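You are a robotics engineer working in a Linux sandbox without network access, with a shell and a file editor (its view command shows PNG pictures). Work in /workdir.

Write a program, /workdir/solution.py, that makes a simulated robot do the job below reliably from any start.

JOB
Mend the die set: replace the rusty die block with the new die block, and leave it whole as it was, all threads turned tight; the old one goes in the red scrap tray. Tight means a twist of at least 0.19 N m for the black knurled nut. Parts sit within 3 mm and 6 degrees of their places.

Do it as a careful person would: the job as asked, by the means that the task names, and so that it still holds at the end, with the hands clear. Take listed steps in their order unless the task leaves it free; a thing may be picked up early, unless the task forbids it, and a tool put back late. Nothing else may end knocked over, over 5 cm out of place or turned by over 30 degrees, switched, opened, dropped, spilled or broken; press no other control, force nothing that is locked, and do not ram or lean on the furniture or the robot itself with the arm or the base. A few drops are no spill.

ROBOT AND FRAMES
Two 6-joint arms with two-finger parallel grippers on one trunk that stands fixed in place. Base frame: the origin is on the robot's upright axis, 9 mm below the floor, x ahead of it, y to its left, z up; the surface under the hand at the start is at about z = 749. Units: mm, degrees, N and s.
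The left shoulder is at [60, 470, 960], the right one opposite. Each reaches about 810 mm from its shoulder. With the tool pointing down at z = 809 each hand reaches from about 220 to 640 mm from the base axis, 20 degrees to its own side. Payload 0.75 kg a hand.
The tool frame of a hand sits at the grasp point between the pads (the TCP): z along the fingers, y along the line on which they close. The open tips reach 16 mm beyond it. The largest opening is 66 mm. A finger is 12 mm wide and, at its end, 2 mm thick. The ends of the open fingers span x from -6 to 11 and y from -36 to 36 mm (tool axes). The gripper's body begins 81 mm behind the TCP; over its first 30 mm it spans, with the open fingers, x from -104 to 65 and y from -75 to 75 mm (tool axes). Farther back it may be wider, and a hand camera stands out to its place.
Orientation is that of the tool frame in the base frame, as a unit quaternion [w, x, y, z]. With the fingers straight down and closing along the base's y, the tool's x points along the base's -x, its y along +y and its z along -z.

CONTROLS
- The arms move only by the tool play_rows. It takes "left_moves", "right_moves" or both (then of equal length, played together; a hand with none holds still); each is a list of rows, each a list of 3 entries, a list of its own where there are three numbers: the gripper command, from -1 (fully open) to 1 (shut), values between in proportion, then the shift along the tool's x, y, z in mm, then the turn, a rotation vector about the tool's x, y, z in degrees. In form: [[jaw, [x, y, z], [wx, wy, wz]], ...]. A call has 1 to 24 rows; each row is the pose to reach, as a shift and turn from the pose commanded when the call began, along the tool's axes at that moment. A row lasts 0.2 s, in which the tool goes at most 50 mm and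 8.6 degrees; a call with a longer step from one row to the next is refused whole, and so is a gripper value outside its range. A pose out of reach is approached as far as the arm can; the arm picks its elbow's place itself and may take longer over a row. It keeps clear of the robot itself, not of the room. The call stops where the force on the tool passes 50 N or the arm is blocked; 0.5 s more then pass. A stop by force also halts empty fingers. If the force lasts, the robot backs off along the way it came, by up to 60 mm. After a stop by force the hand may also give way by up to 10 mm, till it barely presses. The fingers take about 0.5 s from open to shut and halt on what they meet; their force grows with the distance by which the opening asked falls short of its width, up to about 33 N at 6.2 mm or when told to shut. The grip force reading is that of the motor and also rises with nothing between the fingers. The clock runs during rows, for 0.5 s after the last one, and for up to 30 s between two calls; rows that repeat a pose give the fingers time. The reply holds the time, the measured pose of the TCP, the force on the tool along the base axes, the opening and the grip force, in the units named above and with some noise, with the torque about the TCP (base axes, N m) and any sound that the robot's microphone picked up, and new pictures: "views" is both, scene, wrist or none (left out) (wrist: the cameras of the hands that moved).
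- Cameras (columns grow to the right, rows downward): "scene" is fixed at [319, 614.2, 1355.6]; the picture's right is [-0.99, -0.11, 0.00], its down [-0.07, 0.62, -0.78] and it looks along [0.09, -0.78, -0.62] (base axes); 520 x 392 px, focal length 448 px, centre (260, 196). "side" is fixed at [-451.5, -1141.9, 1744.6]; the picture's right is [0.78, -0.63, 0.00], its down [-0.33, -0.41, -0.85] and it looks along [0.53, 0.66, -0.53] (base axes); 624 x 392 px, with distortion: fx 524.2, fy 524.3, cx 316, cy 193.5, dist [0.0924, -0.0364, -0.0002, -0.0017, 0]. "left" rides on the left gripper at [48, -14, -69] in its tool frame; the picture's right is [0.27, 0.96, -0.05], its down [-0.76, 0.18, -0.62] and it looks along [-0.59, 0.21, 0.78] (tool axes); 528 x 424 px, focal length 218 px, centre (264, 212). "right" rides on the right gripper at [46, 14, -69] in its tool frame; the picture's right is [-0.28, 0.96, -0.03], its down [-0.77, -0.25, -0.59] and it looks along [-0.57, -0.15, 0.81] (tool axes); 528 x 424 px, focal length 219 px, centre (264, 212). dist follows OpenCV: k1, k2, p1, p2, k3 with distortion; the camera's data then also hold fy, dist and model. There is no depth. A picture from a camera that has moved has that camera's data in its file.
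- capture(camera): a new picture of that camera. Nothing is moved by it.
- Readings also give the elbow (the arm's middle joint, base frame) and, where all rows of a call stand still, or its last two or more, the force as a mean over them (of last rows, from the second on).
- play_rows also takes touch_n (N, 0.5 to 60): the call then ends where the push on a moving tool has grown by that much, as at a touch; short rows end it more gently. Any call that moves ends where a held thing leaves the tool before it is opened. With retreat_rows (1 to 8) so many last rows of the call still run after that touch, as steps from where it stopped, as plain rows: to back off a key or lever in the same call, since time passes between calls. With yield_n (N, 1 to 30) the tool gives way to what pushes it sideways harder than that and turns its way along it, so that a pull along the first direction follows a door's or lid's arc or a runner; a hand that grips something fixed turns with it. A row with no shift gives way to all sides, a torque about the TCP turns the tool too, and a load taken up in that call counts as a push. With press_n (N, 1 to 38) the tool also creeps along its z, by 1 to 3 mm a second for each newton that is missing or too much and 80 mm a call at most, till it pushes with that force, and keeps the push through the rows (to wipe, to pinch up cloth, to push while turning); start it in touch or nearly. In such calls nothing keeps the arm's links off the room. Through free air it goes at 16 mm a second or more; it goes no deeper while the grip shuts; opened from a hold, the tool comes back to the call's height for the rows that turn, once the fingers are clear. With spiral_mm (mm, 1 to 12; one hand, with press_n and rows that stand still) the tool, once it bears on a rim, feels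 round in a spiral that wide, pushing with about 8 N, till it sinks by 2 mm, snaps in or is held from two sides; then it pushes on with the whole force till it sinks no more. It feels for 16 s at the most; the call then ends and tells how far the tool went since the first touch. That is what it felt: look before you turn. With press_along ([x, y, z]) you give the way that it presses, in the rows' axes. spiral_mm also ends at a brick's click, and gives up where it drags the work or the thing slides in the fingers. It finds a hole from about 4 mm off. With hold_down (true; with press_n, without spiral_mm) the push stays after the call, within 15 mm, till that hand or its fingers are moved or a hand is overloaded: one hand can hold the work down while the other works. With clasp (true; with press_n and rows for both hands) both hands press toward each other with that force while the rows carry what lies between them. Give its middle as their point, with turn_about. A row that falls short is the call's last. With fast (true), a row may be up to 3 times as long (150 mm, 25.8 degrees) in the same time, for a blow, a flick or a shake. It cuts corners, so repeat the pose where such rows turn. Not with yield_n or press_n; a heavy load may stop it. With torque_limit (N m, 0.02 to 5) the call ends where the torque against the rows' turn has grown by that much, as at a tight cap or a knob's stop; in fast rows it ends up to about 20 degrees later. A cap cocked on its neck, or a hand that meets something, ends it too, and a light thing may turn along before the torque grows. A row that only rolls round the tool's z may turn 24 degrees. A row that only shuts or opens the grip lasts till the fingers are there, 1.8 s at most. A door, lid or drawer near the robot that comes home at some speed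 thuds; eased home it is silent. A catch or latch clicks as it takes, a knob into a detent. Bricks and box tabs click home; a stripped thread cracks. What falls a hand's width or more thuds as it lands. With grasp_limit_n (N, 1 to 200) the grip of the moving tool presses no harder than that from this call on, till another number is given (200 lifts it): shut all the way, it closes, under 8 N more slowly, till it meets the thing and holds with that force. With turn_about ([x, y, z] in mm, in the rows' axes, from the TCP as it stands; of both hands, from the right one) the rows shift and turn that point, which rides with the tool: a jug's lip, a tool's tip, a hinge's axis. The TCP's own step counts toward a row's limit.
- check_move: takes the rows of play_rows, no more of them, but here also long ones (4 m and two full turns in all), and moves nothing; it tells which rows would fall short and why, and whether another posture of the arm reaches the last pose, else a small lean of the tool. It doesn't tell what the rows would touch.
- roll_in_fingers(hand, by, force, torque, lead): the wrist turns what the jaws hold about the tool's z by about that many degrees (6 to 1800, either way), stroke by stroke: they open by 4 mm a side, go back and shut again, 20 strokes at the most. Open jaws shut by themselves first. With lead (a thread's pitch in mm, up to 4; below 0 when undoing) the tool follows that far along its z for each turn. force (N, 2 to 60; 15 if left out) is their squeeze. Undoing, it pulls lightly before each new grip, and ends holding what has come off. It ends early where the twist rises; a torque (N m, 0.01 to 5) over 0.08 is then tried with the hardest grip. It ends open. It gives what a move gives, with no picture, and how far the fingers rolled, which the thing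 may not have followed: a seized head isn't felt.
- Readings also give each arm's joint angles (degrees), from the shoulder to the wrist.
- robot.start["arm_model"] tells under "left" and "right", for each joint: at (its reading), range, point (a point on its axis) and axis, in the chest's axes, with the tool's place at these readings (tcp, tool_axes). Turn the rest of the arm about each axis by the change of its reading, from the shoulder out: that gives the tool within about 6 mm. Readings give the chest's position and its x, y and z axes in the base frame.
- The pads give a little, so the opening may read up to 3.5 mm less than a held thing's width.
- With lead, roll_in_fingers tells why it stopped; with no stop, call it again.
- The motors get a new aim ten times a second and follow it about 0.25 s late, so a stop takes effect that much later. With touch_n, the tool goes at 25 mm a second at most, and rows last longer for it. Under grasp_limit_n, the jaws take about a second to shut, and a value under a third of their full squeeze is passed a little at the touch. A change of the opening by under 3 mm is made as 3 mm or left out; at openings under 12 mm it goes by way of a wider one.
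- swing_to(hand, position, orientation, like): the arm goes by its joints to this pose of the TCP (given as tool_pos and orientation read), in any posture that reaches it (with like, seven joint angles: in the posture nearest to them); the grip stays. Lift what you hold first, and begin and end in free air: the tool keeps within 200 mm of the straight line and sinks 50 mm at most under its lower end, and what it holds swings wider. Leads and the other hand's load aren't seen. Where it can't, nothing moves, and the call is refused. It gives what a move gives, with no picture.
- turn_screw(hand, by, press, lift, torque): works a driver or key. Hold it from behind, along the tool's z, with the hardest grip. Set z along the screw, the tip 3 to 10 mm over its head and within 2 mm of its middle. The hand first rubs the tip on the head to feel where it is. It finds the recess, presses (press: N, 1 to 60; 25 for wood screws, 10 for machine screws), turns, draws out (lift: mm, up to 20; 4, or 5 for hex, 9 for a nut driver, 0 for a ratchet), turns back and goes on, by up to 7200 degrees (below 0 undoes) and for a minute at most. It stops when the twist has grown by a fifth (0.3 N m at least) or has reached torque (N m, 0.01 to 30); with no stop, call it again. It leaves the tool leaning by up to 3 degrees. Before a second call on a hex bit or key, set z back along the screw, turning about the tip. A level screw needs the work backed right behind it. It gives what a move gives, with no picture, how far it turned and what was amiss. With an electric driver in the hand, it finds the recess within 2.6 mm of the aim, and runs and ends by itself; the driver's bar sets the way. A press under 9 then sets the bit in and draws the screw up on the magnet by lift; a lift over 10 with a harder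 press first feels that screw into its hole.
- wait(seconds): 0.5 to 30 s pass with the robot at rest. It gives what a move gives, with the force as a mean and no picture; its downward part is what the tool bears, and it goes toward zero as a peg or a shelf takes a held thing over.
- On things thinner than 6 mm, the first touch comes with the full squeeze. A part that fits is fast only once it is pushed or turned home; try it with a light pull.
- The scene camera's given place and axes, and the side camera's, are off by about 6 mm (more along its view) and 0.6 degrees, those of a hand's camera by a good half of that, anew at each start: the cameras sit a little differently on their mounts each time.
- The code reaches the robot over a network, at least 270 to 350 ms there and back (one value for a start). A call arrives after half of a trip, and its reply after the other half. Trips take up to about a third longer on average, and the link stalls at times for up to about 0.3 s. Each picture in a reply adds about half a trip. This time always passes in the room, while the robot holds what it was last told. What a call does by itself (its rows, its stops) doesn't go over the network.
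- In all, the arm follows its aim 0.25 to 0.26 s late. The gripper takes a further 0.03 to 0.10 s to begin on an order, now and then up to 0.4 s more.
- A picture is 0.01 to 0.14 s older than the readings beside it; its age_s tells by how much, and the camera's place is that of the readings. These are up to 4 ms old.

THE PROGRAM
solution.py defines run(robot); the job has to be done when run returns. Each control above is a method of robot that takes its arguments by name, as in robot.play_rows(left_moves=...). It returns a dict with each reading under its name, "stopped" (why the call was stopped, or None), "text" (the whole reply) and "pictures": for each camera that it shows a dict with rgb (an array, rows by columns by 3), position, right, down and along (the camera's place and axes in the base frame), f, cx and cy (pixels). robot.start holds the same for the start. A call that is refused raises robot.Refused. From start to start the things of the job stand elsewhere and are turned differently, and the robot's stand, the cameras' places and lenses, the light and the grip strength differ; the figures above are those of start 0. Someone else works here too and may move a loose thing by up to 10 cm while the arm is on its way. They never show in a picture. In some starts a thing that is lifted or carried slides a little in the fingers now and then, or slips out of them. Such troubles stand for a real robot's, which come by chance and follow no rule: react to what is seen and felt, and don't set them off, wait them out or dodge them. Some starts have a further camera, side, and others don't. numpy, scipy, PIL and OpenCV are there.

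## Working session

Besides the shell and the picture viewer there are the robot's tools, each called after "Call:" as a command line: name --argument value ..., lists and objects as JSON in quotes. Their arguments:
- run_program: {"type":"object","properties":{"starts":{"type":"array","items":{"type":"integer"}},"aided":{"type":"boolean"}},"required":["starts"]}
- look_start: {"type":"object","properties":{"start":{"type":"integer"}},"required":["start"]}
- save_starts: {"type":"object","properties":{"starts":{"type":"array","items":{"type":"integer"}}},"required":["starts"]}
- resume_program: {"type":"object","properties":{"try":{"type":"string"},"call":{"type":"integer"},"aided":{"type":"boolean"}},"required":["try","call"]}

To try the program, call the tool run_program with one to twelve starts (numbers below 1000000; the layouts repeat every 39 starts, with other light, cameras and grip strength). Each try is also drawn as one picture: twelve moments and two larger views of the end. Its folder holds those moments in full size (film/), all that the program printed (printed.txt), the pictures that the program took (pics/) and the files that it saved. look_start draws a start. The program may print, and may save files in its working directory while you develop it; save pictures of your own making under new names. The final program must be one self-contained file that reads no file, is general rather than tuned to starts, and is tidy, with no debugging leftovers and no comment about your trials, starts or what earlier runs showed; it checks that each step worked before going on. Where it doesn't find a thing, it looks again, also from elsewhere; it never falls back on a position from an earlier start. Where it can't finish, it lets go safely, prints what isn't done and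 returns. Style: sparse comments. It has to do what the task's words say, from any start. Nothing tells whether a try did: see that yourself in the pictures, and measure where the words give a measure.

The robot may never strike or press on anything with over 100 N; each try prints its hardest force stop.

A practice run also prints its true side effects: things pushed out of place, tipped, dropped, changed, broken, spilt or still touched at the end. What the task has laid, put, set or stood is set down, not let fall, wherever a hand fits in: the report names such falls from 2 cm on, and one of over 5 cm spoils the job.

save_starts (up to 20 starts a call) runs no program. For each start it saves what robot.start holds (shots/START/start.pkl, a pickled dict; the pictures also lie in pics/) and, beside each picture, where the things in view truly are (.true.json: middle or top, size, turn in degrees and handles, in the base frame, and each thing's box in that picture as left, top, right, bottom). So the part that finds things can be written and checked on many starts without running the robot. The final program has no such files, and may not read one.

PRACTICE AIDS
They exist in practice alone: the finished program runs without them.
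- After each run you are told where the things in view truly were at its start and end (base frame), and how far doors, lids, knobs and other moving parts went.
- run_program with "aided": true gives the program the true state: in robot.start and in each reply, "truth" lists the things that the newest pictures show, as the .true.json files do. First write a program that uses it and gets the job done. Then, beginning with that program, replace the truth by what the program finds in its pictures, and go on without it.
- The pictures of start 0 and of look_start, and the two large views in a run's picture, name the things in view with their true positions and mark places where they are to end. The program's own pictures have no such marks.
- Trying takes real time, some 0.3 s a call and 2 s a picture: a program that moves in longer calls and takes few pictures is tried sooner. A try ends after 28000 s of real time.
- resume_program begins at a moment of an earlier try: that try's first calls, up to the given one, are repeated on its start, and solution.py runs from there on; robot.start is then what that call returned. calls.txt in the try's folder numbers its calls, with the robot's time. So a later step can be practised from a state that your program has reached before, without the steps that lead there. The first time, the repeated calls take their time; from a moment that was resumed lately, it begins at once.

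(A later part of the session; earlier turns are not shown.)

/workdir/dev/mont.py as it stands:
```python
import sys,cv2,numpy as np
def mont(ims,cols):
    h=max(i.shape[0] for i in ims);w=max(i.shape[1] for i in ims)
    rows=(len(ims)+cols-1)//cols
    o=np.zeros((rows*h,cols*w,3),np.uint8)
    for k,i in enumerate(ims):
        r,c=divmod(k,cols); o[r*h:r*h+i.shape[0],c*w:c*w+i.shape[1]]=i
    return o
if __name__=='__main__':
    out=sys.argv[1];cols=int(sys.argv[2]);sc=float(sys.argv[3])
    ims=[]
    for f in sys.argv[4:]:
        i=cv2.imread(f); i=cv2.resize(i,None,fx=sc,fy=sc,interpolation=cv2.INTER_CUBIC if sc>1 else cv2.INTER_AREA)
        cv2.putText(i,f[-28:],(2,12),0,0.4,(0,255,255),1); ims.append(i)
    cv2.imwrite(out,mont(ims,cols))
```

View /tmp/a.png

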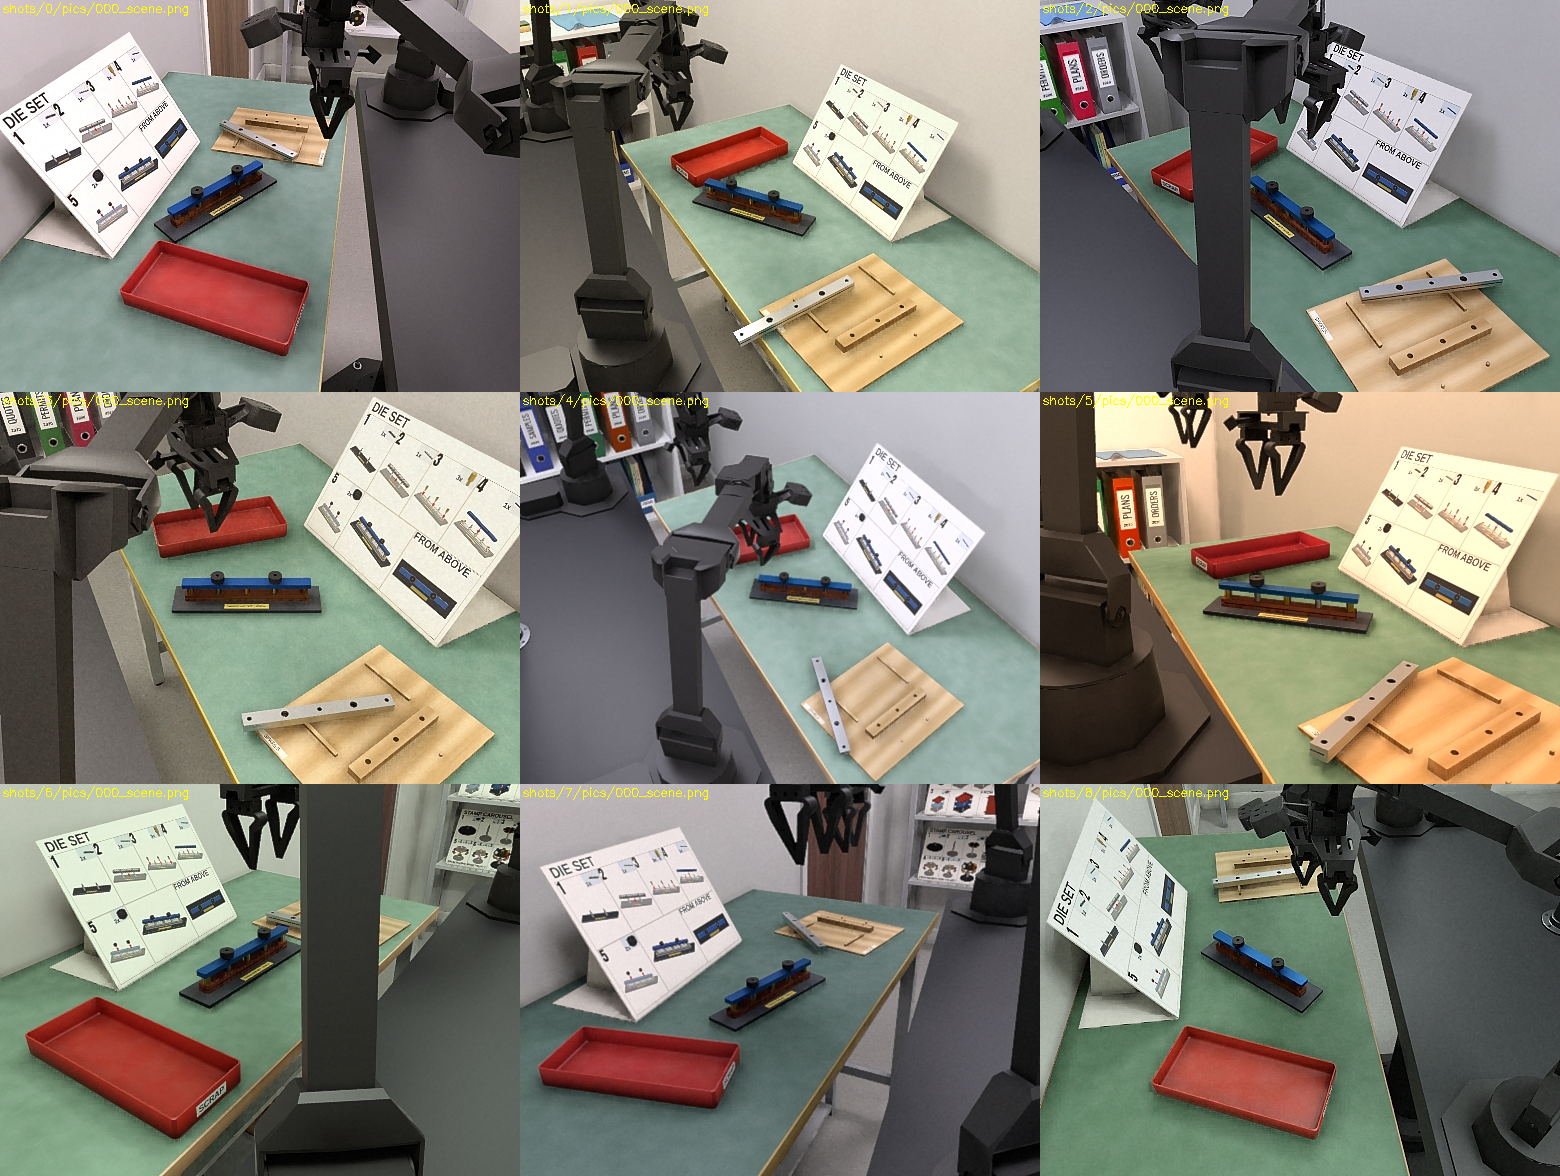

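```bash
cd /workdir; cat > dev/crop.py <<'E'
import sys,cv2
f,x0,y0,x1,y1,sc,out=sys.argv[1:8]
i=cv2.imread(f)[int(y0):int(y1),int(x0):int(x1)]
cv2.imwrite(out,cv2.resize(i,None,fx=float(sc),fy=float(sc),interpolation=cv2.INTER_CUBIC))
E
python3 dev/crop.py shots/3/pics/000_scene.png 150 0 520 392 3.5 /tmp/a.png;  python3 dev/crop.py shots/5/pics/000_scene.png 150 150 520 392 4 /tmp/b.png; grep -E "==|sole|new die|tray|board|leaflet" dev/lst.txt | sed -n 60,300p
```

```text
    die set leaflet [736, -199, 882] [420, 193, 265] -100.0 0 [749.0, 1014.0]
    die set sole [471, -155, 776] [272, 69, 54] -167.0 0 [749.0, 803.0]
    new die block [495, -456, 767] [226, 21, 14] 5.0 3 [755.0, 780.0]
    red scrap tray [599, 126, 766] [125, 278, 34] -95.0 0 [749.0, 783.0]
    spares board [512, -526, 759] [220, 268, 20] -112.0 0 [749.0, 769.0]
== 12 ['scene', 'right', 'left', 'side'] [262.5, 122.7, 1082.3] [314.2, -163.7, 1059.4] [-145.1 -869.  1503.7] 538.5
    die set sole [491, -71, 775] [290, 74, 57] -85.0 0 [746.0, 804.0]
    new die block [470, -276, 767] [241, 22, 15] -175.0 0 [759.0, 775.0]
    red scrap tray [382, 322, 764] [133, 296, 36] -78.0 0 [746.0, 782.0]
    spares board [471, -358, 757] [235, 286, 21] -85.0 0 [746.0, 768.0]
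== 13 ['scene', 'right', 'left', 'side'] [269.2, 108.9, 1070.5] [323.6, -143.0, 1016.9] [ 210.8 -981.3 1059.7] 524.4
    die set leaflet [704, -121, 875] [420, 193, 265] -89.0 0 [742.0, 1007.0]
    die set sole [372, -103, 769] [270, 68, 53] -81.0 0 [742.0, 795.0]
    new die block [505, -433, 760] [224, 21, 14] -17.0 3 [748.0, 773.0]
    red scrap tray [505, 260, 759] [123, 275, 33] -107.0 0 [742.0, 775.0]
    spares board [454, -465, 752] [218, 266, 20] -88.0 0 [742.0, 762.0]
== 14 ['scene', 'right', 'left', 'side'] [303.5, 182.6, 1073.8] [347.3, -68.9, 1014.7] [  37.3  759.6 1236.8] 538.5
    die set leaflet [692, -19, 881] [420, 193, 265] -90.0 0 [748.0, 1014.0]
    die set sole [395, 36, 775] [274, 69, 54] -99.0 0 [748.0, 803.0]
    new die block [484, -288, 767] [228, 21, 14] -37.0 4 [754.0, 780.0]
    red scrap tray [440, 288, 765] [125, 280, 34] -92.0 0 [748.0, 782.0]
    spares board [419, -314, 758] [222, 270, 20] -85.0 0 [748.0, 769.0]
== 15 ['scene', 'right', 'left', 'side'] [394.0, 251.1, 1047.5] [282.1, -69.6, 1057.8] [ 102.7  763.8 1371.8] 435.4
    die set sole [441, 32, 763] [274, 69, 54] -122.0 0 [736.0, 790.0]
    new die block [426, -234, 743] [227, 21, 14] -175.0 0 [736.0, 750.0]
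    red scrap tray [422, 352, 753] [125, 279, 34] -102.0 0 [736.0, 770.0]
== 16 ['scene', 'right', 'left', 'side'] [327.8, 134.1, 1010.1] [330.6, -127.1, 1010.1] [ 639.2  952.4 1545.6] 538.5
    die set leaflet [660, 55, 868] [420, 193, 265] -95.0 0 [735.0, 1001.0]
    die set sole [415, -47, 762] [268, 68, 53] -46.0 0 [735.0, 788.0]
    new die block [400, -312, 754] [223, 21, 14] 49.0 5 [740.0, 768.0]
    red scrap tray [408, 251, 752] [123, 274, 33] -99.0 0 [735.0, 768.0]
    spares board [460, -353, 745] [217, 265, 20] -90.0 0 [735.0, 755.0]
== 17 ['scene', 'right', 'left', 'side'] [267.1, 114.0, 1068.6] [323.6, -143.8, 997.0] [ 207.6  826.1 1076.4] 482.2
    die set sole [456, -34, 759] [267, 68, 53] -95.0 0 [733.0, 786.0]
    new die block [424, -247, 752] [222, 21, 14] 12.0 1 [744.0, 760.0]
    red scrap tray [468, 299, 749] [122, 272, 33] -81.0 0 [733.0, 766.0]
    spares board [495, -326, 743] [216, 263, 20] -91.0 0 [733.0, 753.0]
== 18 ['scene', 'right', 'left', 'side'] [373.0, 189.2, 979.2] [331.8, -123.3, 1023.9] [ 217.2  779.7 1153.6] 484.3
    die set leaflet [661, -169, 879] [420, 193, 265] -94.0 0 [747.0, 1012.0]
    die set sole [371, -17, 776] [299, 76, 59] -104.0 0 [747.0, 806.0]
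    new die block [397, -332, 767] [249, 23, 16] 149.0 3 [753.0, 780.0]
    red scrap tray [541, 238, 765] [137, 305, 37] -99.0 0 [747.0, 784.0]
    spares board [334, -397, 758] [242, 295, 22] -96.0 0 [747.0, 769.0]
== 19 ['scene', 'right', 'left', 'side'] [340.2, 99.0, 1013.5] [349.1, -231.1, 1077.5] [ -106.6 -1368.1  1706.7] 538.5
    die set leaflet [702, -104, 868] [420, 193, 265] -90.0 0 [735.0, 1001.0]
    die set sole [415, -158, 762] [274, 69, 54] -122.0 0 [735.0, 790.0]
    new die block [335, -404, 755] [227, 21, 14] 175.0 6 [736.0, 774.0]
    red scrap tray [444, 220, 752] [125, 280, 34] -84.0 0 [735.0, 769.0]
    spares board [415, -493, 746] [222, 270, 20] -87.0 0 [735.0, 756.0]
== 20 ['scene', 'right', 'left', 'side'] [305.2, 179.8, 1076.1] [338.0, -106.0, 1038.0] [-320.4 -544.  1278.8] 538.5
    die set leaflet [655, -43, 877] [420, 193, 265] -91.0 0 [744.0, 1010.0]
    die set sole [280, -21, 771] [272, 69, 54] -94.0 0 [744.0, 798.0]
    new die block [503, -225, 751] [226, 21, 14] -79.0 0 [744.0, 759.0]
    red scrap tray [417, 275, 761] [125, 278, 34] -82.0 0 [744.0, 778.0]
    spares board [411, -389, 754] [221, 269, 20] -146.0 0 [744.0, 764.0]
== 21 ['scene', 'right', 'left', 'side'] [355.4, 282.6, 997.0] [350.6, -47.3, 981.3] [ 389.5 -738.1 1369.5] 437.9
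    die set leaflet [750, 31, 874] [420, 193, 265] -81.0 0 [742.0, 1007.0]
    die set sole [463, 32, 768] [262, 66, 52] -136.0 0 [742.0, 794.0]
    new die block [512, -293, 761] [218, 20, 14] -157.0 0 [754.0, 767.0]
    red scrap tray [476, 339, 758] [120, 268, 32] -84.0 0 [742.0, 774.0]
    spares board [527, -312, 751] [212, 259, 19] -80.0 0 [742.0, 761.0]
== 22 ['scene', 'right', 'left', 'side'] [283.3, 64.2, 1066.4] [466.6, -352.4, 1016.2] [ -170.1 -1043.4  1561.9] 538.5
    die set leaflet [712, -259, 880] [420, 193, 265] -89.0 0 [747.0, 1013.0]
    die set sole [423, -131, 774] [267, 68, 53] -47.0 0 [747.0, 800.0]
    new die block [481, -404, 764] [222, 21, 14] 115.0 8 [748.0, 779.0]
    red scrap tray [486, 242, 764] [122, 273, 33] -117.0 0 [747.0, 780.0]
    spares board [372, -450, 757] [217, 264, 20] -95.0 0 [747.0, 767.0]
== 23 ['scene', 'right', 'left', 'side'] [448.1, 293.4, 1001.9] [350.0, -52.5, 1008.3] [  36.  -337.9 1589.3] 538.5
    die set leaflet [747, 4, 874] [420, 193, 265] -90.0 0 [742.0, 1007.0]
    die set sole [380, 5, 768] [271, 69, 54] -85.0 0 [742.0, 795.0]
    new die block [509, -183, 760] [225, 21, 14] -112.0 7 [742.0, 779.0]
    red scrap tray [552, 372, 758] [124, 276, 33] -96.0 0 [742.0, 775.0]
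    spares board [468, -301, 752] [219, 267, 20] -61.0 0 [742.0, 762.0]
== 24 ['scene', 'right', 'left', 'side'] [328.0, 134.5, 1023.6] [322.1, -148.4, 1041.6] [ 557.7 -568.4 1579. ] 382.9
    die set sole [425, -33, 759] [271, 69, 54] -108.0 0 [733.0, 786.0]
    new die block [526, -357, 752] [225, 21, 14] 6.0 0 [745.0, 759.0]
    red scrap tray [536, 248, 749] [124, 277, 33] -68.0 0 [733.0, 766.0]
    spares board [521, -389, 743] [219, 267, 20] -97.0 0 [733.0, 753.0]
== 25 ['scene', 'right', 'left', 'side'] [337.7, 107.1, 1039.9] [379.8, -256.3, 1043.4] [  37.   721.5 1159.5] 511.0
    die set leaflet [668, -195, 876] [420, 193, 265] -93.0 0 [743.0, 1009.0]
    die set sole [443, -140, 769] [263, 67, 52] -129.0 0 [743.0, 795.0]
    new die block [373, -425, 762] [218, 20, 14] 142.0 0 [755.0, 769.0]
    red scrap tray [477, 203, 760] [120, 268, 32] -66.0 0 [743.0, 776.0]
    spares board [341, -450, 753] [213, 259, 19] -114.0 0 [743.0, 763.0]
== 26 ['scene', 'right', 'left', 'side'] [333.1, 119.6, 1004.6] [342.4, -240.6, 1045.2] [  137.9 -1286.6  1828.1] 538.5
    die set leaflet [703, -109, 877] [420, 193, 265] -81.0 0 [744.0, 1010.0]
    die set sole [433, -126, 771] [270, 69, 53] -62.0 0 [744.0, 798.0]
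    new die block [412, -333, 754] [225, 21, 14] -169.0 18 [744.0, 764.0]
    red scrap tray [509, 220, 761] [124, 276, 33] -74.0 0 [744.0, 778.0]
    spares board [454, -447, 754] [219, 266, 20] -80.0 0 [744.0, 764.0]
== 27 ['scene', 'right', 'left', 'side'] [337.3, 106.1, 1013.9] [379.7, -174.5, 998.7] [  22.3  676.4 1230.5] 538.5
    die set leaflet [765, -93, 877] [420, 193, 265] -93.0 0 [744.0, 1010.0]
    die set sole [398, -84, 773] [293, 74, 58] -108.0 0 [744.0, 802.0]
    new die block [575, -329, 763] [243, 23, 15] 177.0 5 [744.0, 782.0]
    red scrap tray [490, 143, 762] [134, 299, 36] -105.0 0 [744.0, 780.0]
    spares board [474, -436, 755] [237, 289, 22] -83.0 0 [744.0, 766.0]
== 28 ['scene', 'right', 'left', 'side'] [262.9, 123.1, 1076.5] [278.1, -83.5, 1055.2] [ 209.  -808.7 1340.8] 487.5
    die set sole [452, -39, 776] [282, 72, 56] -65.0 0 [748.0, 804.0]
    new die block [404, -340, 767] [235, 22, 15] -116.0 6 [750.0, 785.0]
    red scrap tray [412, 243, 765] [129, 288, 35] -82.0 0 [748.0, 783.0]
== 29 ['scene', 'right', 'left', 'side'] [343.9, 83.7, 1010.2] [396.5, -253.4, 985.5] [ 732.1 -660.1 1403.6] 416.5
    die set leaflet [760, 22, 881] [420, 193, 265] -81.0 0 [748.0, 1013.0]
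    die set sole [434, -109, 775] [270, 68, 53] -118.0 0 [748.0, 802.0]
    new die block [404, -382, 767] [225, 21, 14] 13.0 6 [747.0, 787.0]
    red scrap tray [468, 224, 765] [124, 276, 33] -98.0 0 [748.0, 781.0]
    spares board [484, -383, 758] [219, 266, 20] -81.0 0 [748.0, 768.0]
== 30 ['scene', 'right', 'left', 'side'] [353.6, 223.2, 1032.8] [284.1, -58.3, 1027.1] [ 268.7 -610.8 1596.1] 456.3
    die set sole [442, 10, 758] [267, 68, 53] -32.0 0 [731.0, 784.0]
    new die block [564, -308, 751] [222, 21, 14] 65.0 0 [744.0, 758.0]
    red scrap tray [436, 199, 748] [122, 273, 33] -83.0 0 [731.0, 764.0]
== 31 ['scene', 'right', 'left', 'side'] [381.8, 169.8, 980.8] [328.4, -132.5, 997.1] [  208.7 -1169.6  1115.4] 538.5
    die set leaflet [747, -16, 872] [420, 193, 265] -86.0 0 [740.0, 1005.0]
    die set sole [474, -38, 767] [280, 71, 55] -122.0 0 [740.0, 795.0]
    new die block [480, -307, 758] [233, 22, 15] -168.0 3 [746.0, 771.0]
    red scrap tray [404, 273, 757] [128, 286, 34] -86.0 0 [740.0, 774.0]
    spares board [510, -331, 750] [227, 276, 21] -105.0 0 [740.0, 760.0]
== 32 ['scene', 'right', 'left', 'side'] [348.9, 62.9, 1014.4] [363.5, -321.0, 1038.7] [ 140.9  703.  1188.1] 484.6
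    die set leaflet [712, -237, 875] [420, 193, 265] -95.0 0 [742.0, 1007.0]
    die set sole [456, -200, 770] [282, 72, 56] -136.0 0 [742.0, 798.0]
    new die block [330, -460, 762] [235, 22, 15] 164.0 3 [748.0, 775.0]
    red scrap tray [582, 158, 759] [129, 288, 35] -53.0 0 [742.0, 777.0]
    spares board [369, -542, 753] [229, 278, 21] -100.0 0 [742.0, 763.0]
== 33 ['scene', 'right', 'left', 'side'] [260.2, 129.2, 1077.6] [275.2, -91.3, 1081.2] [ 211.7 -663.1 1513.5] 411.2
    die set sole [484, -61, 774] [293, 74, 58] -56.0 0 [745.0, 803.0]
    new die block [427, -353, 766] [243, 23, 15] 43.0 5 [749.0, 783.0]
    red scrap tray [444, 240, 764] [134, 299, 36] -74.0 0 [745.0, 782.0]
== 34 ['scene', 'right', 'left', 'side'] [281.4, 71.6, 1046.9] [313.6, -165.9, 1071.0] [ 141.5 -767.1 1330.4] 477.8
    die set sole [460, -109, 777] [285, 72, 56] -80.0 0 [749.0, 805.0]
    new die block [446, -339, 759] [237, 22, 15] 137.0 4 [749.0, 770.0]
    red scrap tray [526, 196, 766] [130, 291, 35] -90.0 0 [749.0, 784.0]
== 35 ['scene', 'right', 'left', 'side'] [336.6, 110.5, 1003.8] [371.0, -193.1, 997.8] [ 740.7 -564.3 1563.4] 393.0
    die set sole [439, -98, 771] [275, 70, 54] -126.0 0 [744.0, 798.0]
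    new die block [531, -340, 764] [229, 21, 15] -22.0 0 [756.0, 771.0]
    red scrap tray [495, 199, 761] [126, 281, 34] -124.0 0 [744.0, 778.0]
    spares board [510, -386, 754] [223, 271, 20] -95.0 0 [744.0, 764.0]
== 36 ['scene', 'right', 'left', 'side'] [396.1, 269.2, 1007.8] [349.1, -58.8, 989.4] [ 680.7 -556.7 1514. ] 373.7
    die set leaflet [718, -58, 864] [420, 193, 265] -85.0 0 [731.0, 996.0]
    die set sole [339, -3, 757] [266, 67, 53] -118.0 0 [731.0, 784.0]
    new die block [469, -275, 744] [221, 21, 14] 82.0 0 [737.0, 751.0]
    red scrap tray [423, 317, 747] [122, 271, 33] -72.0 0 [731.0, 764.0]
    spares board [482, -364, 741] [215, 262, 20] -77.0 0 [731.0, 751.0]
== 37 ['scene', 'right', 'left', 'side'] [335.4, 114.4, 1002.2] [325.0, -140.1, 996.6] [ -48.4 -998.3 1503.2] 538.5
    die set sole [500, -67, 779] [304, 77, 60] -63.0 0 [749.0, 809.0]
    new die block [469, -384, 771] [253, 24, 16] -176.0 0 [763.0, 779.0]
    red scrap tray [451, 188, 768] [139, 311, 37] -87.0 0 [749.0, 786.0]
    spares board [478, -449, 760] [246, 300, 22] -83.0 0 [749.0, 771.0]
== 38 ['scene', 'right', 'left', 'side'] [340.3, 99.1, 1015.9] [329.1, -130.0, 1036.6] [  58.3 -724.9 1399.4] 468.9
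    die set sole [403, -73, 773] [296, 75, 59] -70.0 0 [743.0, 802.0]
    new die block [532, -400, 764] [246, 23, 16] 167.0 3 [750.0, 778.0]
    red scrap tray [649, 252, 762] [136, 302, 37] -85.0 0 [743.0, 780.0]
    spares board [463, -433, 754] [240, 292, 22] -100.0 0 [743.0, 765.0]
== 39 ['scene', 'right', 'left', 'side'] [339.2, 101.4, 1021.0] [365.4, -203.5, 1005.4] [ 276.  1004.4 1345.9] 538.5
    die set leaflet [704, -147, 882] [420, 193, 265] -100.0 0 [749.0, 1015.0]
    die set sole [481, -109, 777] [281, 71, 56] -129.0 0 [749.0, 805.0]
    new die block [430, -345, 768] [234, 22, 15] 148.0 3 [755.0, 780.0]
    red scrap tray [439, 141, 767] [129, 287, 35] -103.0 0 [749.0, 784.0]
    spares board [387, -402, 760] [228, 277, 21] -98.0 0 [749.0, 770.0]
```

View /tmp/a.png

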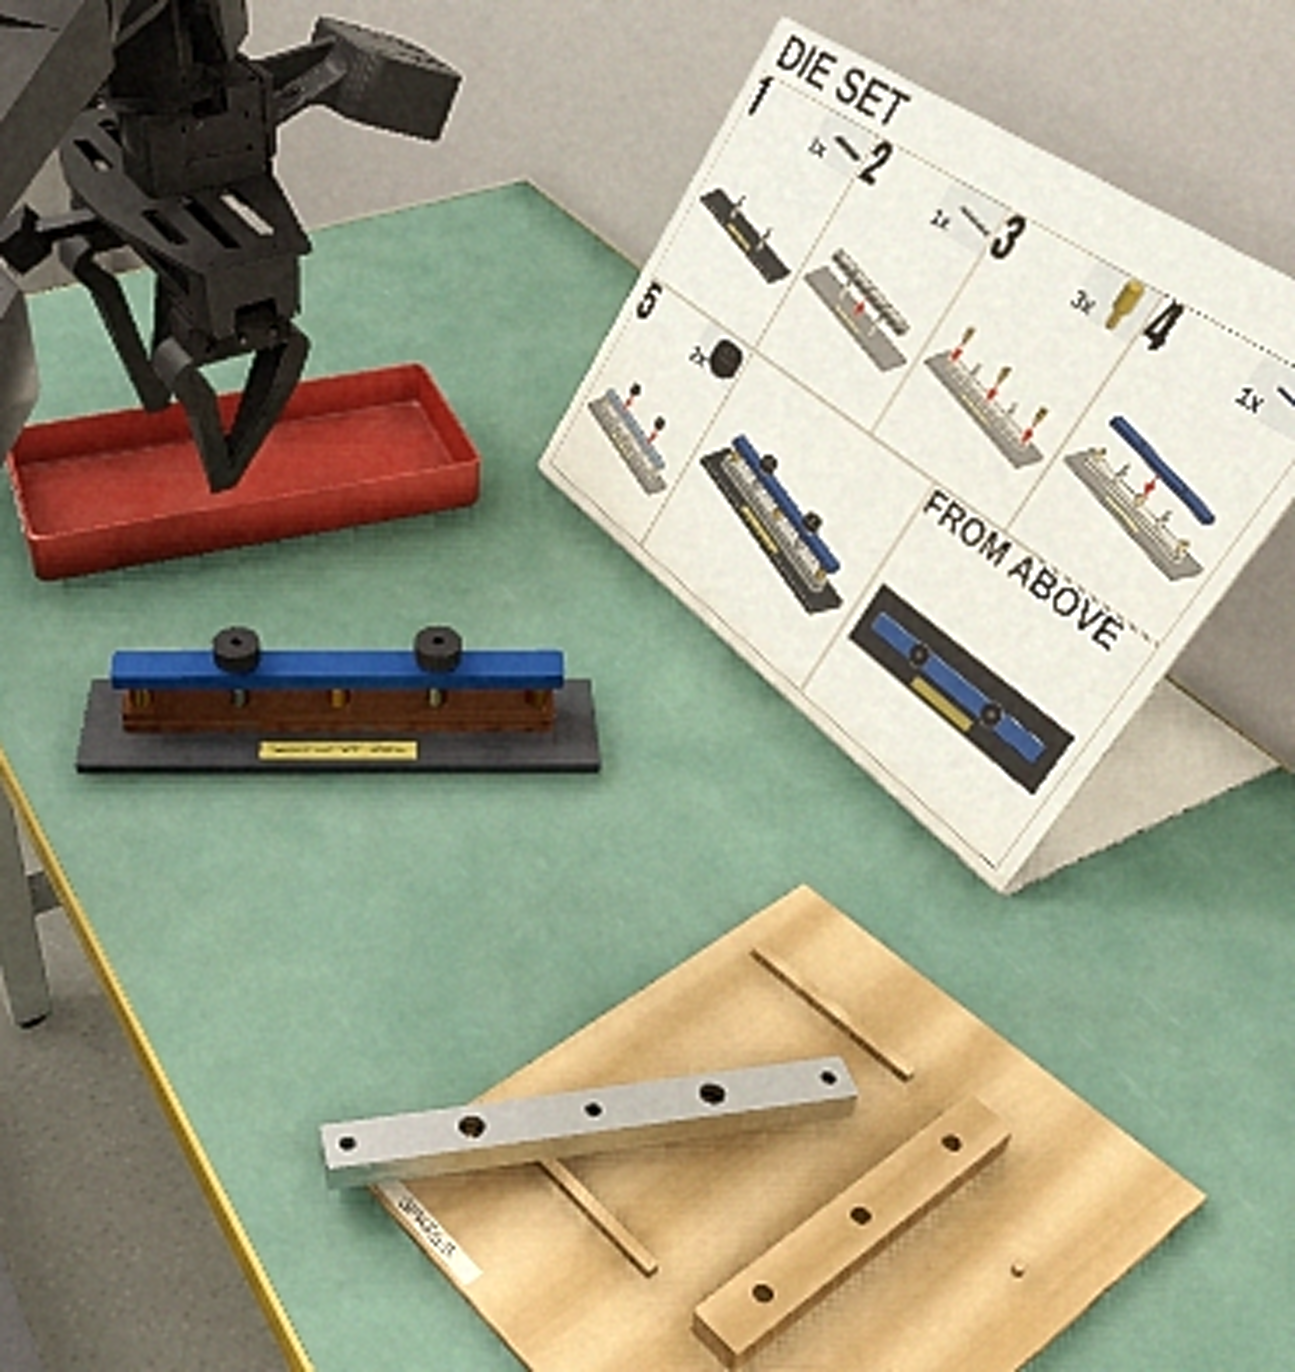

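View /tmp/b.png

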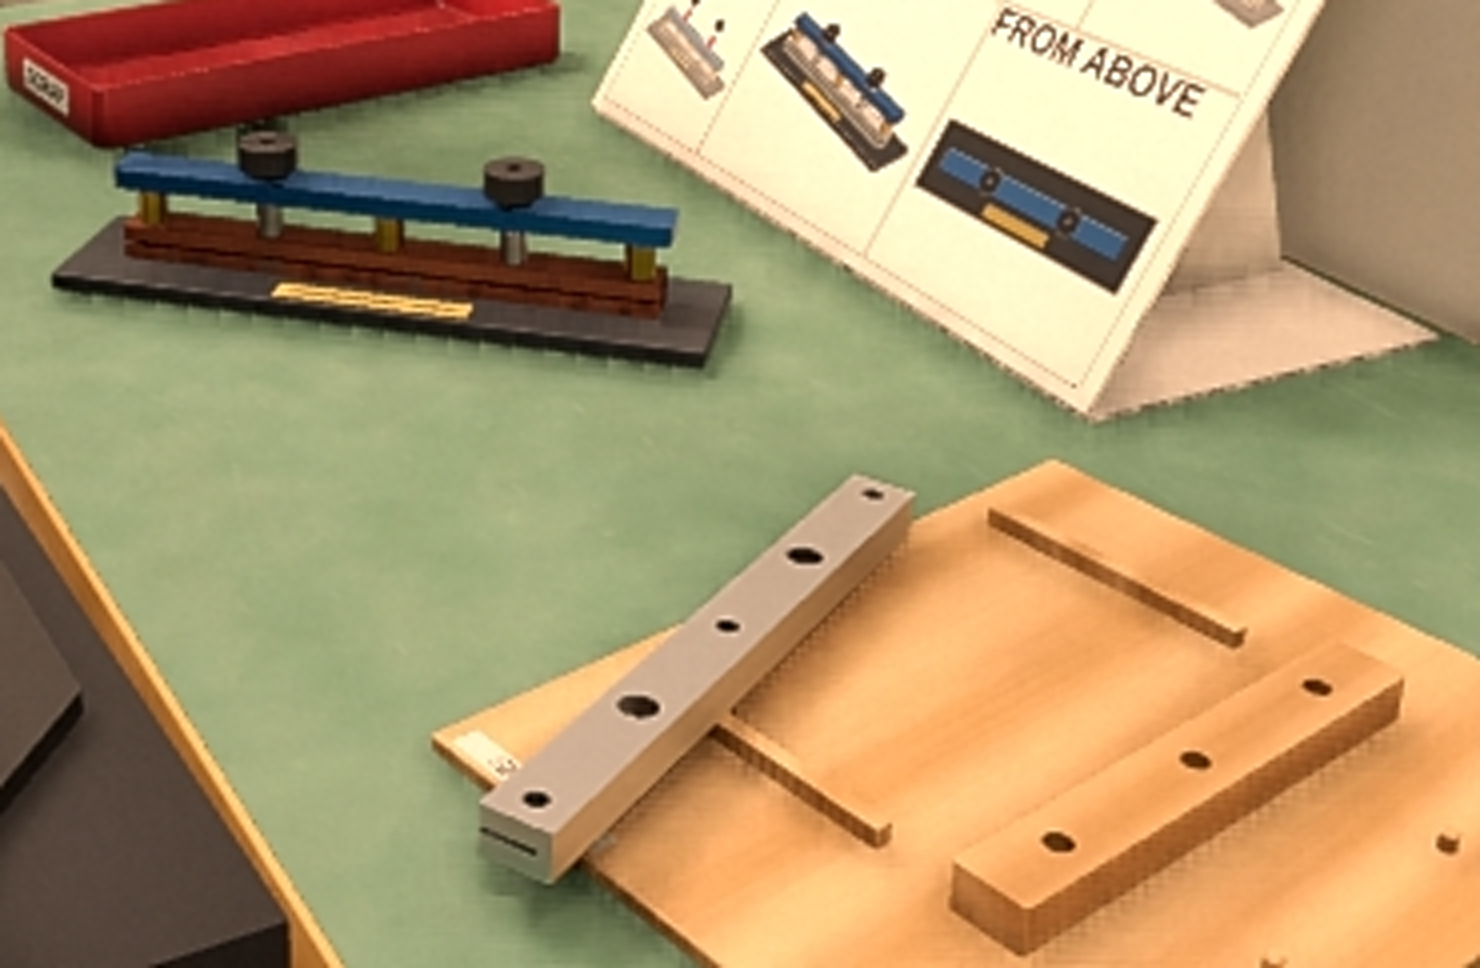

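```bash
cd /workdir; cat > solution.py <<'E'
import numpy as np, pickle, os, sys, time
from scipy.spatial.transform import Rotation as Rot

LOG=[]
def pose(r,h):
    q=r[h+'_orientation']
    return np.array(r[h+'_tool_pos']),Rot.from_quat([q[1],q[2],q[3],q[0]]).as_matrix()
def down(yaw):
    return Rot.from_euler('z',yaw,degrees=True).as_matrix()@np.diag([-1.,1,-1])
def run(robot):
    print(os.getcwd(),os.listdir('.'))
    st={'r':robot.start}
    def go(h,p,R,jaw=-1,views=None,step=40):
        p0,R0=pose(st['r'],h)
        d=R0.T@(np.array(p)-p0); w=Rot.from_matrix(R0.T@R).as_rotvec(degrees=True)
        n=int(max(np.linalg.norm(d)/step,np.linalg.norm(w)/8,0))+1
        rows=[[jaw,list(d*(i+1)/n),list(w*(i+1)/n)] for i in range(n)]
        kw={h+'_moves':rows}
        if views: kw['views']=views
        r=robot.play_rows(**kw); st['r']=r; LOG.append(r)
        p1,R1=pose(r,h)
        print('t',r['time'],'err',np.round(p1-p,1),np.round(Rot.from_matrix(R1@R.T).as_rotvec(degrees=True),2),r[h+'_ft_force'],r[h+'_moment'],r[h+'_joint angles'],r['stopped'])
        return r
    def cap(c):
        r=robot.capture(camera=c); LOG.append(r); return r
    T={t['name']:t for t in robot.start['truth']}
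    print(robot.start['truth'])
    c=np.array(T['blue retainer']['centre']); yaw=(T['blue retainer']['yaw']+90)%180-90
    ax=np.array([np.cos(np.radians(yaw)),np.sin(np.radians(yaw)),0])
    h='right'
    go('left',[300,300,1050],down(0))
    for (a,z,y,jaw) in [(0,150,0,-1),(0,100,yaw,-1),(0,50,yaw,-1),(-53,45,yaw,-0.2),(53,45,yaw,0.5),(0,60,yaw-90,-1),(-53,45,yaw-90,1)]:
        p=c+a*ax+[0,0,z]
        go(h,p,down(y),jaw)
        go(h,p,down(y),jaw)
        r=go(h,p,down(y),jaw,views='wrist')
    print(r['text']); print(r.keys())
    r=cap('scene'); print(r['text'],r.keys())
    p=np.array(T['new die block']['centre'])+[0,0,80]; yaw=(T['new die block']['yaw']+90)%180-90
    go(h,p+[0,0,50],down(yaw));go(h,p,down(yaw));go(h,p,down(yaw),views='wrist')
    p[2]-=45
    go(h,p,down(yaw));go(h,p,down(yaw),views='both')
    pickle.dump([robot.start]+LOG,open('log.pkl','wb'))
E
```

```text
(no output)
```

Call:
run_program --starts '[0]' --aided true

```text
start 0: the program ran to its end; ended at 38 s after 28 calls; force stops 0; side effects: none; picture: runs/003_start0/film.png
truly, at the start (base frame, mm): die set sole middle [481.0, -109.0, 777.0], turned -129.0 degrees; new die block middle [430.0, -345.0, 768.0], turned 148.0 degrees; punch pin middle [414.0, -192.0, 775.0], turned -129.0 degrees; blue retainer middle [481.0, -109.0, 795.0], turned -129.0 degrees; black knurled nut middle [515.0, -67.0, 808.0], turned 139.0 degrees; black knurled nut middle [448.0, -150.0, 808.0], turned -82.0 degrees; rusty die block middle [481.0, -109.0, 767.0], turned -129.0 degrees; red scrap tray top [439.0, 141.0, 753.0], turned -103.0 degrees; red scrap tray middle [439.0, 141.0, 767.0], turned -103.0 degrees; spares board middle [387.0, -402.0, 760.0],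 turned -98.0 degrees
truly, at the end (base frame, mm): die set sole middle [481.0, -109.0, 777.0], turned -129.0 degrees; new die block middle [430.0, -345.0, 768.0], turned 148.0 degrees; punch pin middle [414.0, -192.0, 775.0], turned -129.0 degrees; blue retainer middle [481.0, -109.0, 795.0], turned -129.0 degrees; black knurled nut middle [515.0, -67.0, 808.0], turned 139.0 degrees; black knurled nut middle [448.0, -150.0, 808.0], turned -82.0 degrees; rusty die block middle [481.0, -109.0, 767.0], turned -129.0 degrees; red scrap tray top [439.0, 141.0, 753.0], turned -103.0 degrees; spares board middle [387.0, -402.0, 760.0], turned -98.0 degrees; die set leaflet middle [704.0, -147.0, 882.0], turned -100.0 degrees; red scrap tray middle [439.0, 141.0, 767.0], turned -103.0 degrees
0.5, 47.0, 0.0, 55.4, 0.3, 77.4, 79.7] None
t 27.3 err [-0.7 -0.7  2.3] [ 0.43 -0.15 -0.15] [6.6, 6.4, -1.7] [-0.15, 0.29, -0.04] [40.5, 46.8, 0.0, 55.6, 0.2, 77.2, 79.7] None
t 28.7 err [2.2 1.4 1. ] [-0.22  0.08 -0.15] [13.9, 11.6, -2.2] [-0.09, 0.2, -0.05] [39.5, 37.7, 0.0, 75.8, -0.1, 66.6, 78.7] None
t 29.6 err [-0.4 -1.1  0. ] [ 0.07 -0.15  0.32] [14.1, 11.5, -3.2] [-0.13, 0.25, -0.03] [39.5, 37.0, 0.0, 77.5, -0.1, 65.4, 78.2] None
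t 30.6 err [-0.6 -1.1 -0.1] [ 0.07 -0.15  0.1 ] [5.0, 4.4, -3.6] [-0.03, -0.07, 0.08] [39.5, 37.0, 0.0, 77.5, -0.1, 65.4, 78.4] None
time: 30.6
left_tool_pos: [300.8, 298.2, 1046.2]
left_orientation: [-0.007, -0.001, 1.0, 0.001]
left_ft_force: [8.7, -7.3, 4.7]
left_moment: [0.22, 0.22, 0.01]
left_finger_gap: 65.9
left_finger_force: 0.0
left_joint angles: [35.2, -11.4, 0.0, 105.2, 0.4, 86.9, 35.2]
left_elbow: [59.1, 471.2, 1266.0]
right_tool_pos: [447.0, -151.3, 839.9]
right_orientation: [0.001, 0.333, 0.943, 0.001]
right_ft_force: [5.0, 4.4, -3.6]
right_moment: [-0.03, -0.07, 0.08]
right_finger_gap: 0.0
right_finger_force: 23.8
right_joint angles: [39.5, 37.0, 0.0, 77.5, -0.1, 65.4, 78.4]
right_elbow: [235.9, -324.9, 1164.1]
right joints allow a turn about the tool's z of: [90.0, -250.0]
chest position: [-0.1, -0.1, 960.1]
chest axes: [[1.0, 0.0, 0.0], [0.0, 1.0, 0.0], [0.0, 0.0, 1.0]]
dict_keys(['stopped', 'text', 'time', 'left_tool_pos', 'left_orientation', 'left_ft_force', 'left_moment', 'left_finger_gap', 'left_finger_force', 'left_joint angles', 'left_elbow', 'right_tool_pos', 'right_orientation', 'right_ft_force', 'right_moment', 'right_finger_gap', 'right_finger_force', 'right_joint angles', 'right_elbow', "right joints allow a turn about the tool's z of", 'chest position', 'chest axes', 'truth', 'pictures'])
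taken dict_keys(['stopped', 'text', 'taken', 'truth', 'pictures'])
t 33.2 err [3.8 6.  2.7] [ 1.1  -0.32 -0.16] [10.8, 4.8, -1.9] [0.03, -0.27, 0.0] [18.8, 13.4, 0.0, 104.0, 1.1, 62.0, 50.4] None
t 34.4 err [ 0.1 -0.5 11.8] [ 0.79 -1.42 -0.16] [3.0, 0.8, 4.0] [0.0, 0.23, -0.02] [18.5, 15.9, 0.0, 109.2, 0.4, 53.3, 50.3] None
t 35.4 err [-3.5 -3.6 -3.1] [-0.57  0.52 -0.16] [-8.3, -3.6, 0.3] [0.14, -0.24, -0.04] [18.5, 18.1, 0.0, 109.3, -0.4, 53.4, 50.9] None
t 36.8 err [5.  0.8 4.2] [-0.16 -0.55  0.31] [4.2, -0.4, 4.6] [-0.08, 0.21, 0.03] [18.7, 23.5, 0.0, 109.4, -0.3, 46.6, 50.6] None
t 37.8 err [-0.2  1.3 -1.6] [ 0.14  0.08 -0.05] [3.4, 2.2, 4.8] [-0.13, 0.2, 0.1] [18.7, 23.9, 0.0, 110.3, 0.4, 45.9, 50.3] None
```

```bash
cd /workdir; ls -R runs/003_start0 | head -70; head -c 5000 runs/003_start0/printed.txt | cut -c1-220; head -5 runs/003_start0/calls.txt | cut -c1-300; python3 dev/mont.py /tmp/a.png 3 1 runs/003_start0/pics/*right.png
```

```text
runs/003_start0:
calls.txt
film
film.png
log.pkl
pics
printed.txt
solution.py

runs/003_start0/film:
00_0s.png
01_5s.png
02_11s.png
03_11s.png
04_17s.png
05_25s.png
06_31s.png
07_31s.png
08_37s.png
09_37s.png
10_38s.png
11_38s.png

runs/003_start0/pics:
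000_left.json
000_left.png
000_right.json
000_right.png
000_scene.json
000_scene.png
000_side.json
000_side.png
005_right.json
005_right.png
008_right.json
008_right.png
012_right.json
012_right.png
016_right.json
016_right.png
019_right.json
019_right.png
023_right.json
023_right.png
026_right.json
026_right.png
028_scene.json
028_scene.png
031_right.json
031_right.png
034_right.json
034_right.png
034_scene.json
034_scene.png
/workdir/runs/003_start0 ['.link', 'solution.py', 'printed.txt', 'pics']
[{'name': 'die set sole', 'centre': [481.0, -109.0, 777.0], 'size': [281.0, 71.0, 56.0], 'yaw': -129.0, 'tilt': 0, 'foot_top_z': [749.0, 805.0]}, {'name': 'new die block', 'centre': [430.0, -345.0, 768.0], 'size': [234.0
t 2.1 err [ 1.  -2.9 -3.2] [0.11 0.69 0.  ] [9.0, -7.3, 3.7] [0.2, 0.22, 0.02] [35.4, -11.3, 0.0, 105.0, 0.4, 87.0, 35.4] None
t 4.2 err [-4.1 -3.   1.7] [-0.23  0.23  0.11] [-19.1, -15.8, -5.9] [0.11, -0.22, -0.01] [40.6, 43.9, 0.0, 43.9, 0.1, 92.5, 40.5] None
t 5.4 err [ 1.4  1.9 -0.7] [0.   0.23 0.11] [-10.7, -8.5, -1.2] [-0.17, 0.07, -0.03] [40.6, 46.4, 0.0, 39.8, 0.1, 94.0, 40.5] None
t 6.4 err [ 2.1  1.5 -3.5] [ 0.    0.23 -0.11] [10.5, 9.8, 5.7] [-0.19, 0.17, 0.02] [40.5, 46.3, 0.0, 40.4, 0.2, 93.4, 40.7] None
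t 8.7 err [ 0.  -0.5 -3.2] [-0.15  0.31 -0.43] [12.2, 10.6, 3.0] [-0.16, 0.2, -0.01] [40.5, 46.0, 0.0, 50.4, 0.1, 83.9, -10.1] None
t 9.8 err [ 0.4 -1.2 -4.1] [-0.31  0.11  0.08] [14.2, 12.0, 2.1] [-0.06, 0.22, -0.05] [40.5, 46.0, 0.0, 50.6, -0.1, 83.6, -10.6] None
t 10.8 err [ 0.5 -1.2 -4.1] [-0.31  0.11  0.08] [12.8, 9.8, 0.2] [0.0, -0.06, 0.05] [40.5, 46.0, 0.0, 50.6, -0.1, 83.6, -10.6] None
t 12.2 err [ 2.8  2.2 19.2] [ 1.1  -1.51  0.08] [4.3, 3.1, 4.2] [-0.22, 0.14, 0.02] [40.6, 46.2, 0.0, 55.4, -0.1, 76.5, -10.5] None
t 13.2 err [-1.1  0.1 -2.5] [-0.05  0.1   0.03] [-7.1, -6.7, 0.7] [0.13, -0.2, 0.01] [40.6, 48.2, 0.0, 55.9, 0.1, 76.0, -10.5] None
t 14.3 err [-1.8 -0.7 -2.8] [-0.25  0.52 -0.07] [-17.3, -14.9, -0.9] [0.11, -0.27, 0.05] [40.6, 48.3, 0.0, 55.8, 0.1, 76.5, -10.5] None
t 15.7 err [ -2.7   2.2 -14.2] [-0.84  1.5   0.08] [13.0, 12.4, -2.9] [-0.12, 0.16, -0.04] [39.8, 39.5, 0.0, 75.9, 0.2, 66.4, -11.4] None
t 16.7 err [-0.  -1.  -0.5] [ 0.05 -0.1   0.08] [13.8, 12.9, -1.5] [-0.17, 0.23, -0.03] [39.5, 37.0, 0.0, 77.5, -0.1, 65.4, -11.6] None
t 17.8 err [-0.2 -1.2 -0.7] [ 0.05 -0.1   0.08] [7.9, 6.9, -4.1] [0.08, -0.04, -0.04] [39.5, 37.0, 0.0, 77.6, -0.1, 65.3, -11.6] None
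t 19.5 err [-1.6 -6.  15.5] [ 0.54 -1.14 -0.07] [-11.2, -10.1, 0.7] [0.13, -0.07, 0.03] [41.3, 67.2, 0.0, 16.4, -0.3, 95.3, -9.7] None
t 20.5 err [-1.2 -4.5 15.6] [ 0.64 -1.34 -0.07] [-9.4, -7.8, 1.0] [0.19, -0.18, 0.04] [41.4, 67.4, 0.0, 16.0, -0.3, 95.2, -9.5] None
t 21.6 err [-1.7 -3.8 11. ] [ 0.54 -1.14 -0.18] [0.5, -1.0, 3.6] [-0.21, 0.18, 0.01] [41.5, 67.9, 0.0, 15.8, -0.3, 95.1, -9.4] None
t 25.1 err [ -3.6   0.  -22.5] [-1.27  1.91  0.46] [19.0, 16.3, -1.6] [-0.26, 0.18, 0.02] [40.8, 50.3, 0.0, 54.0, 0.3, 78.0, 79.2] None
t 26.3 err [-1.1 -0.5  1.9] [ 0.25  0.03 -0.26] [18.9, 15.7, -0.2] [-0.11, 0.19, 0.0] [40.5, 47.0, 0.0, 55.4, 0.3, 77.4, 79.7] None
t 27.3 err [-0.7 -0.7  2.3] [ 0.43 -0.15 -0.15] [6.6, 6.4, -1.7] [-0.15, 0.29, -0.04] [40.5, 46.8, 0.0, 55.6, 0.2, 77.2, 79.7] None
t 28.7 err [2.2 1.4 1. ] [-0.22  0.08 -0.15] [13.9, 11.6, -2.2] [-0.09, 0.2, -0.05] [39.5, 37.7, 0.0, 75.8, -0.1, 66.6, 78.7] None
t 29.6 err [-0.4 -1.1  0. ] [ 0.07 -0.15  0.32] [14.1, 11.5, -3.2] [-0.13, 0.25, -0.03] [39.5, 37.0, 0.0, 77.5, -0.1, 65.4, 78.2] None
t 30.6 err [-0.6 -1.1 -0.1] [ 0.07 -0.15  0.1 ] [5.0, 4.4, -3.6] [-0.03, -0.07, 0.08] [39.5, 37.0, 0.0, 77.5, -0.1, 65.4, 78.4] None
time: 30.6
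left_tool_pos: [300.8, 298.2, 1046.2]
left_orientation: [-0.007, -0.001, 1.0, 0.001]
left_ft_force: [8.7, -7.3, 4.7]
left_moment: [0.22, 0.22, 0.01]
left_finger_gap: 65.9
left_finger_force: 0.0
left_joint angles: [35.2, -11.4, 0.0, 105.2, 0.4, 86.9, 35.2]
left_elbow: [59.1, 471.2, 1266.0]
right_tool_pos: [447.0, -151.3, 839.9]
right_orientation: [0.001, 0.333, 0.943, 0.001]
right_ft_force: [5.0, 4.4, -3.6]
right_moment: [-0.03, -0.07, 0.08]
right_finger_gap: 0.0
right_finger_force: 23.8
right_joint angles: [39.5, 37.0, 0.0, 77.5, -0.1, 65.4, 78.4]
right_elbow: [235.9, -324
1 2.1 s play_rows
2 4.2 s play_rows
3 5.4 s play_rows
4 6.4 s play_rows
5 8.7 s play_rows
```

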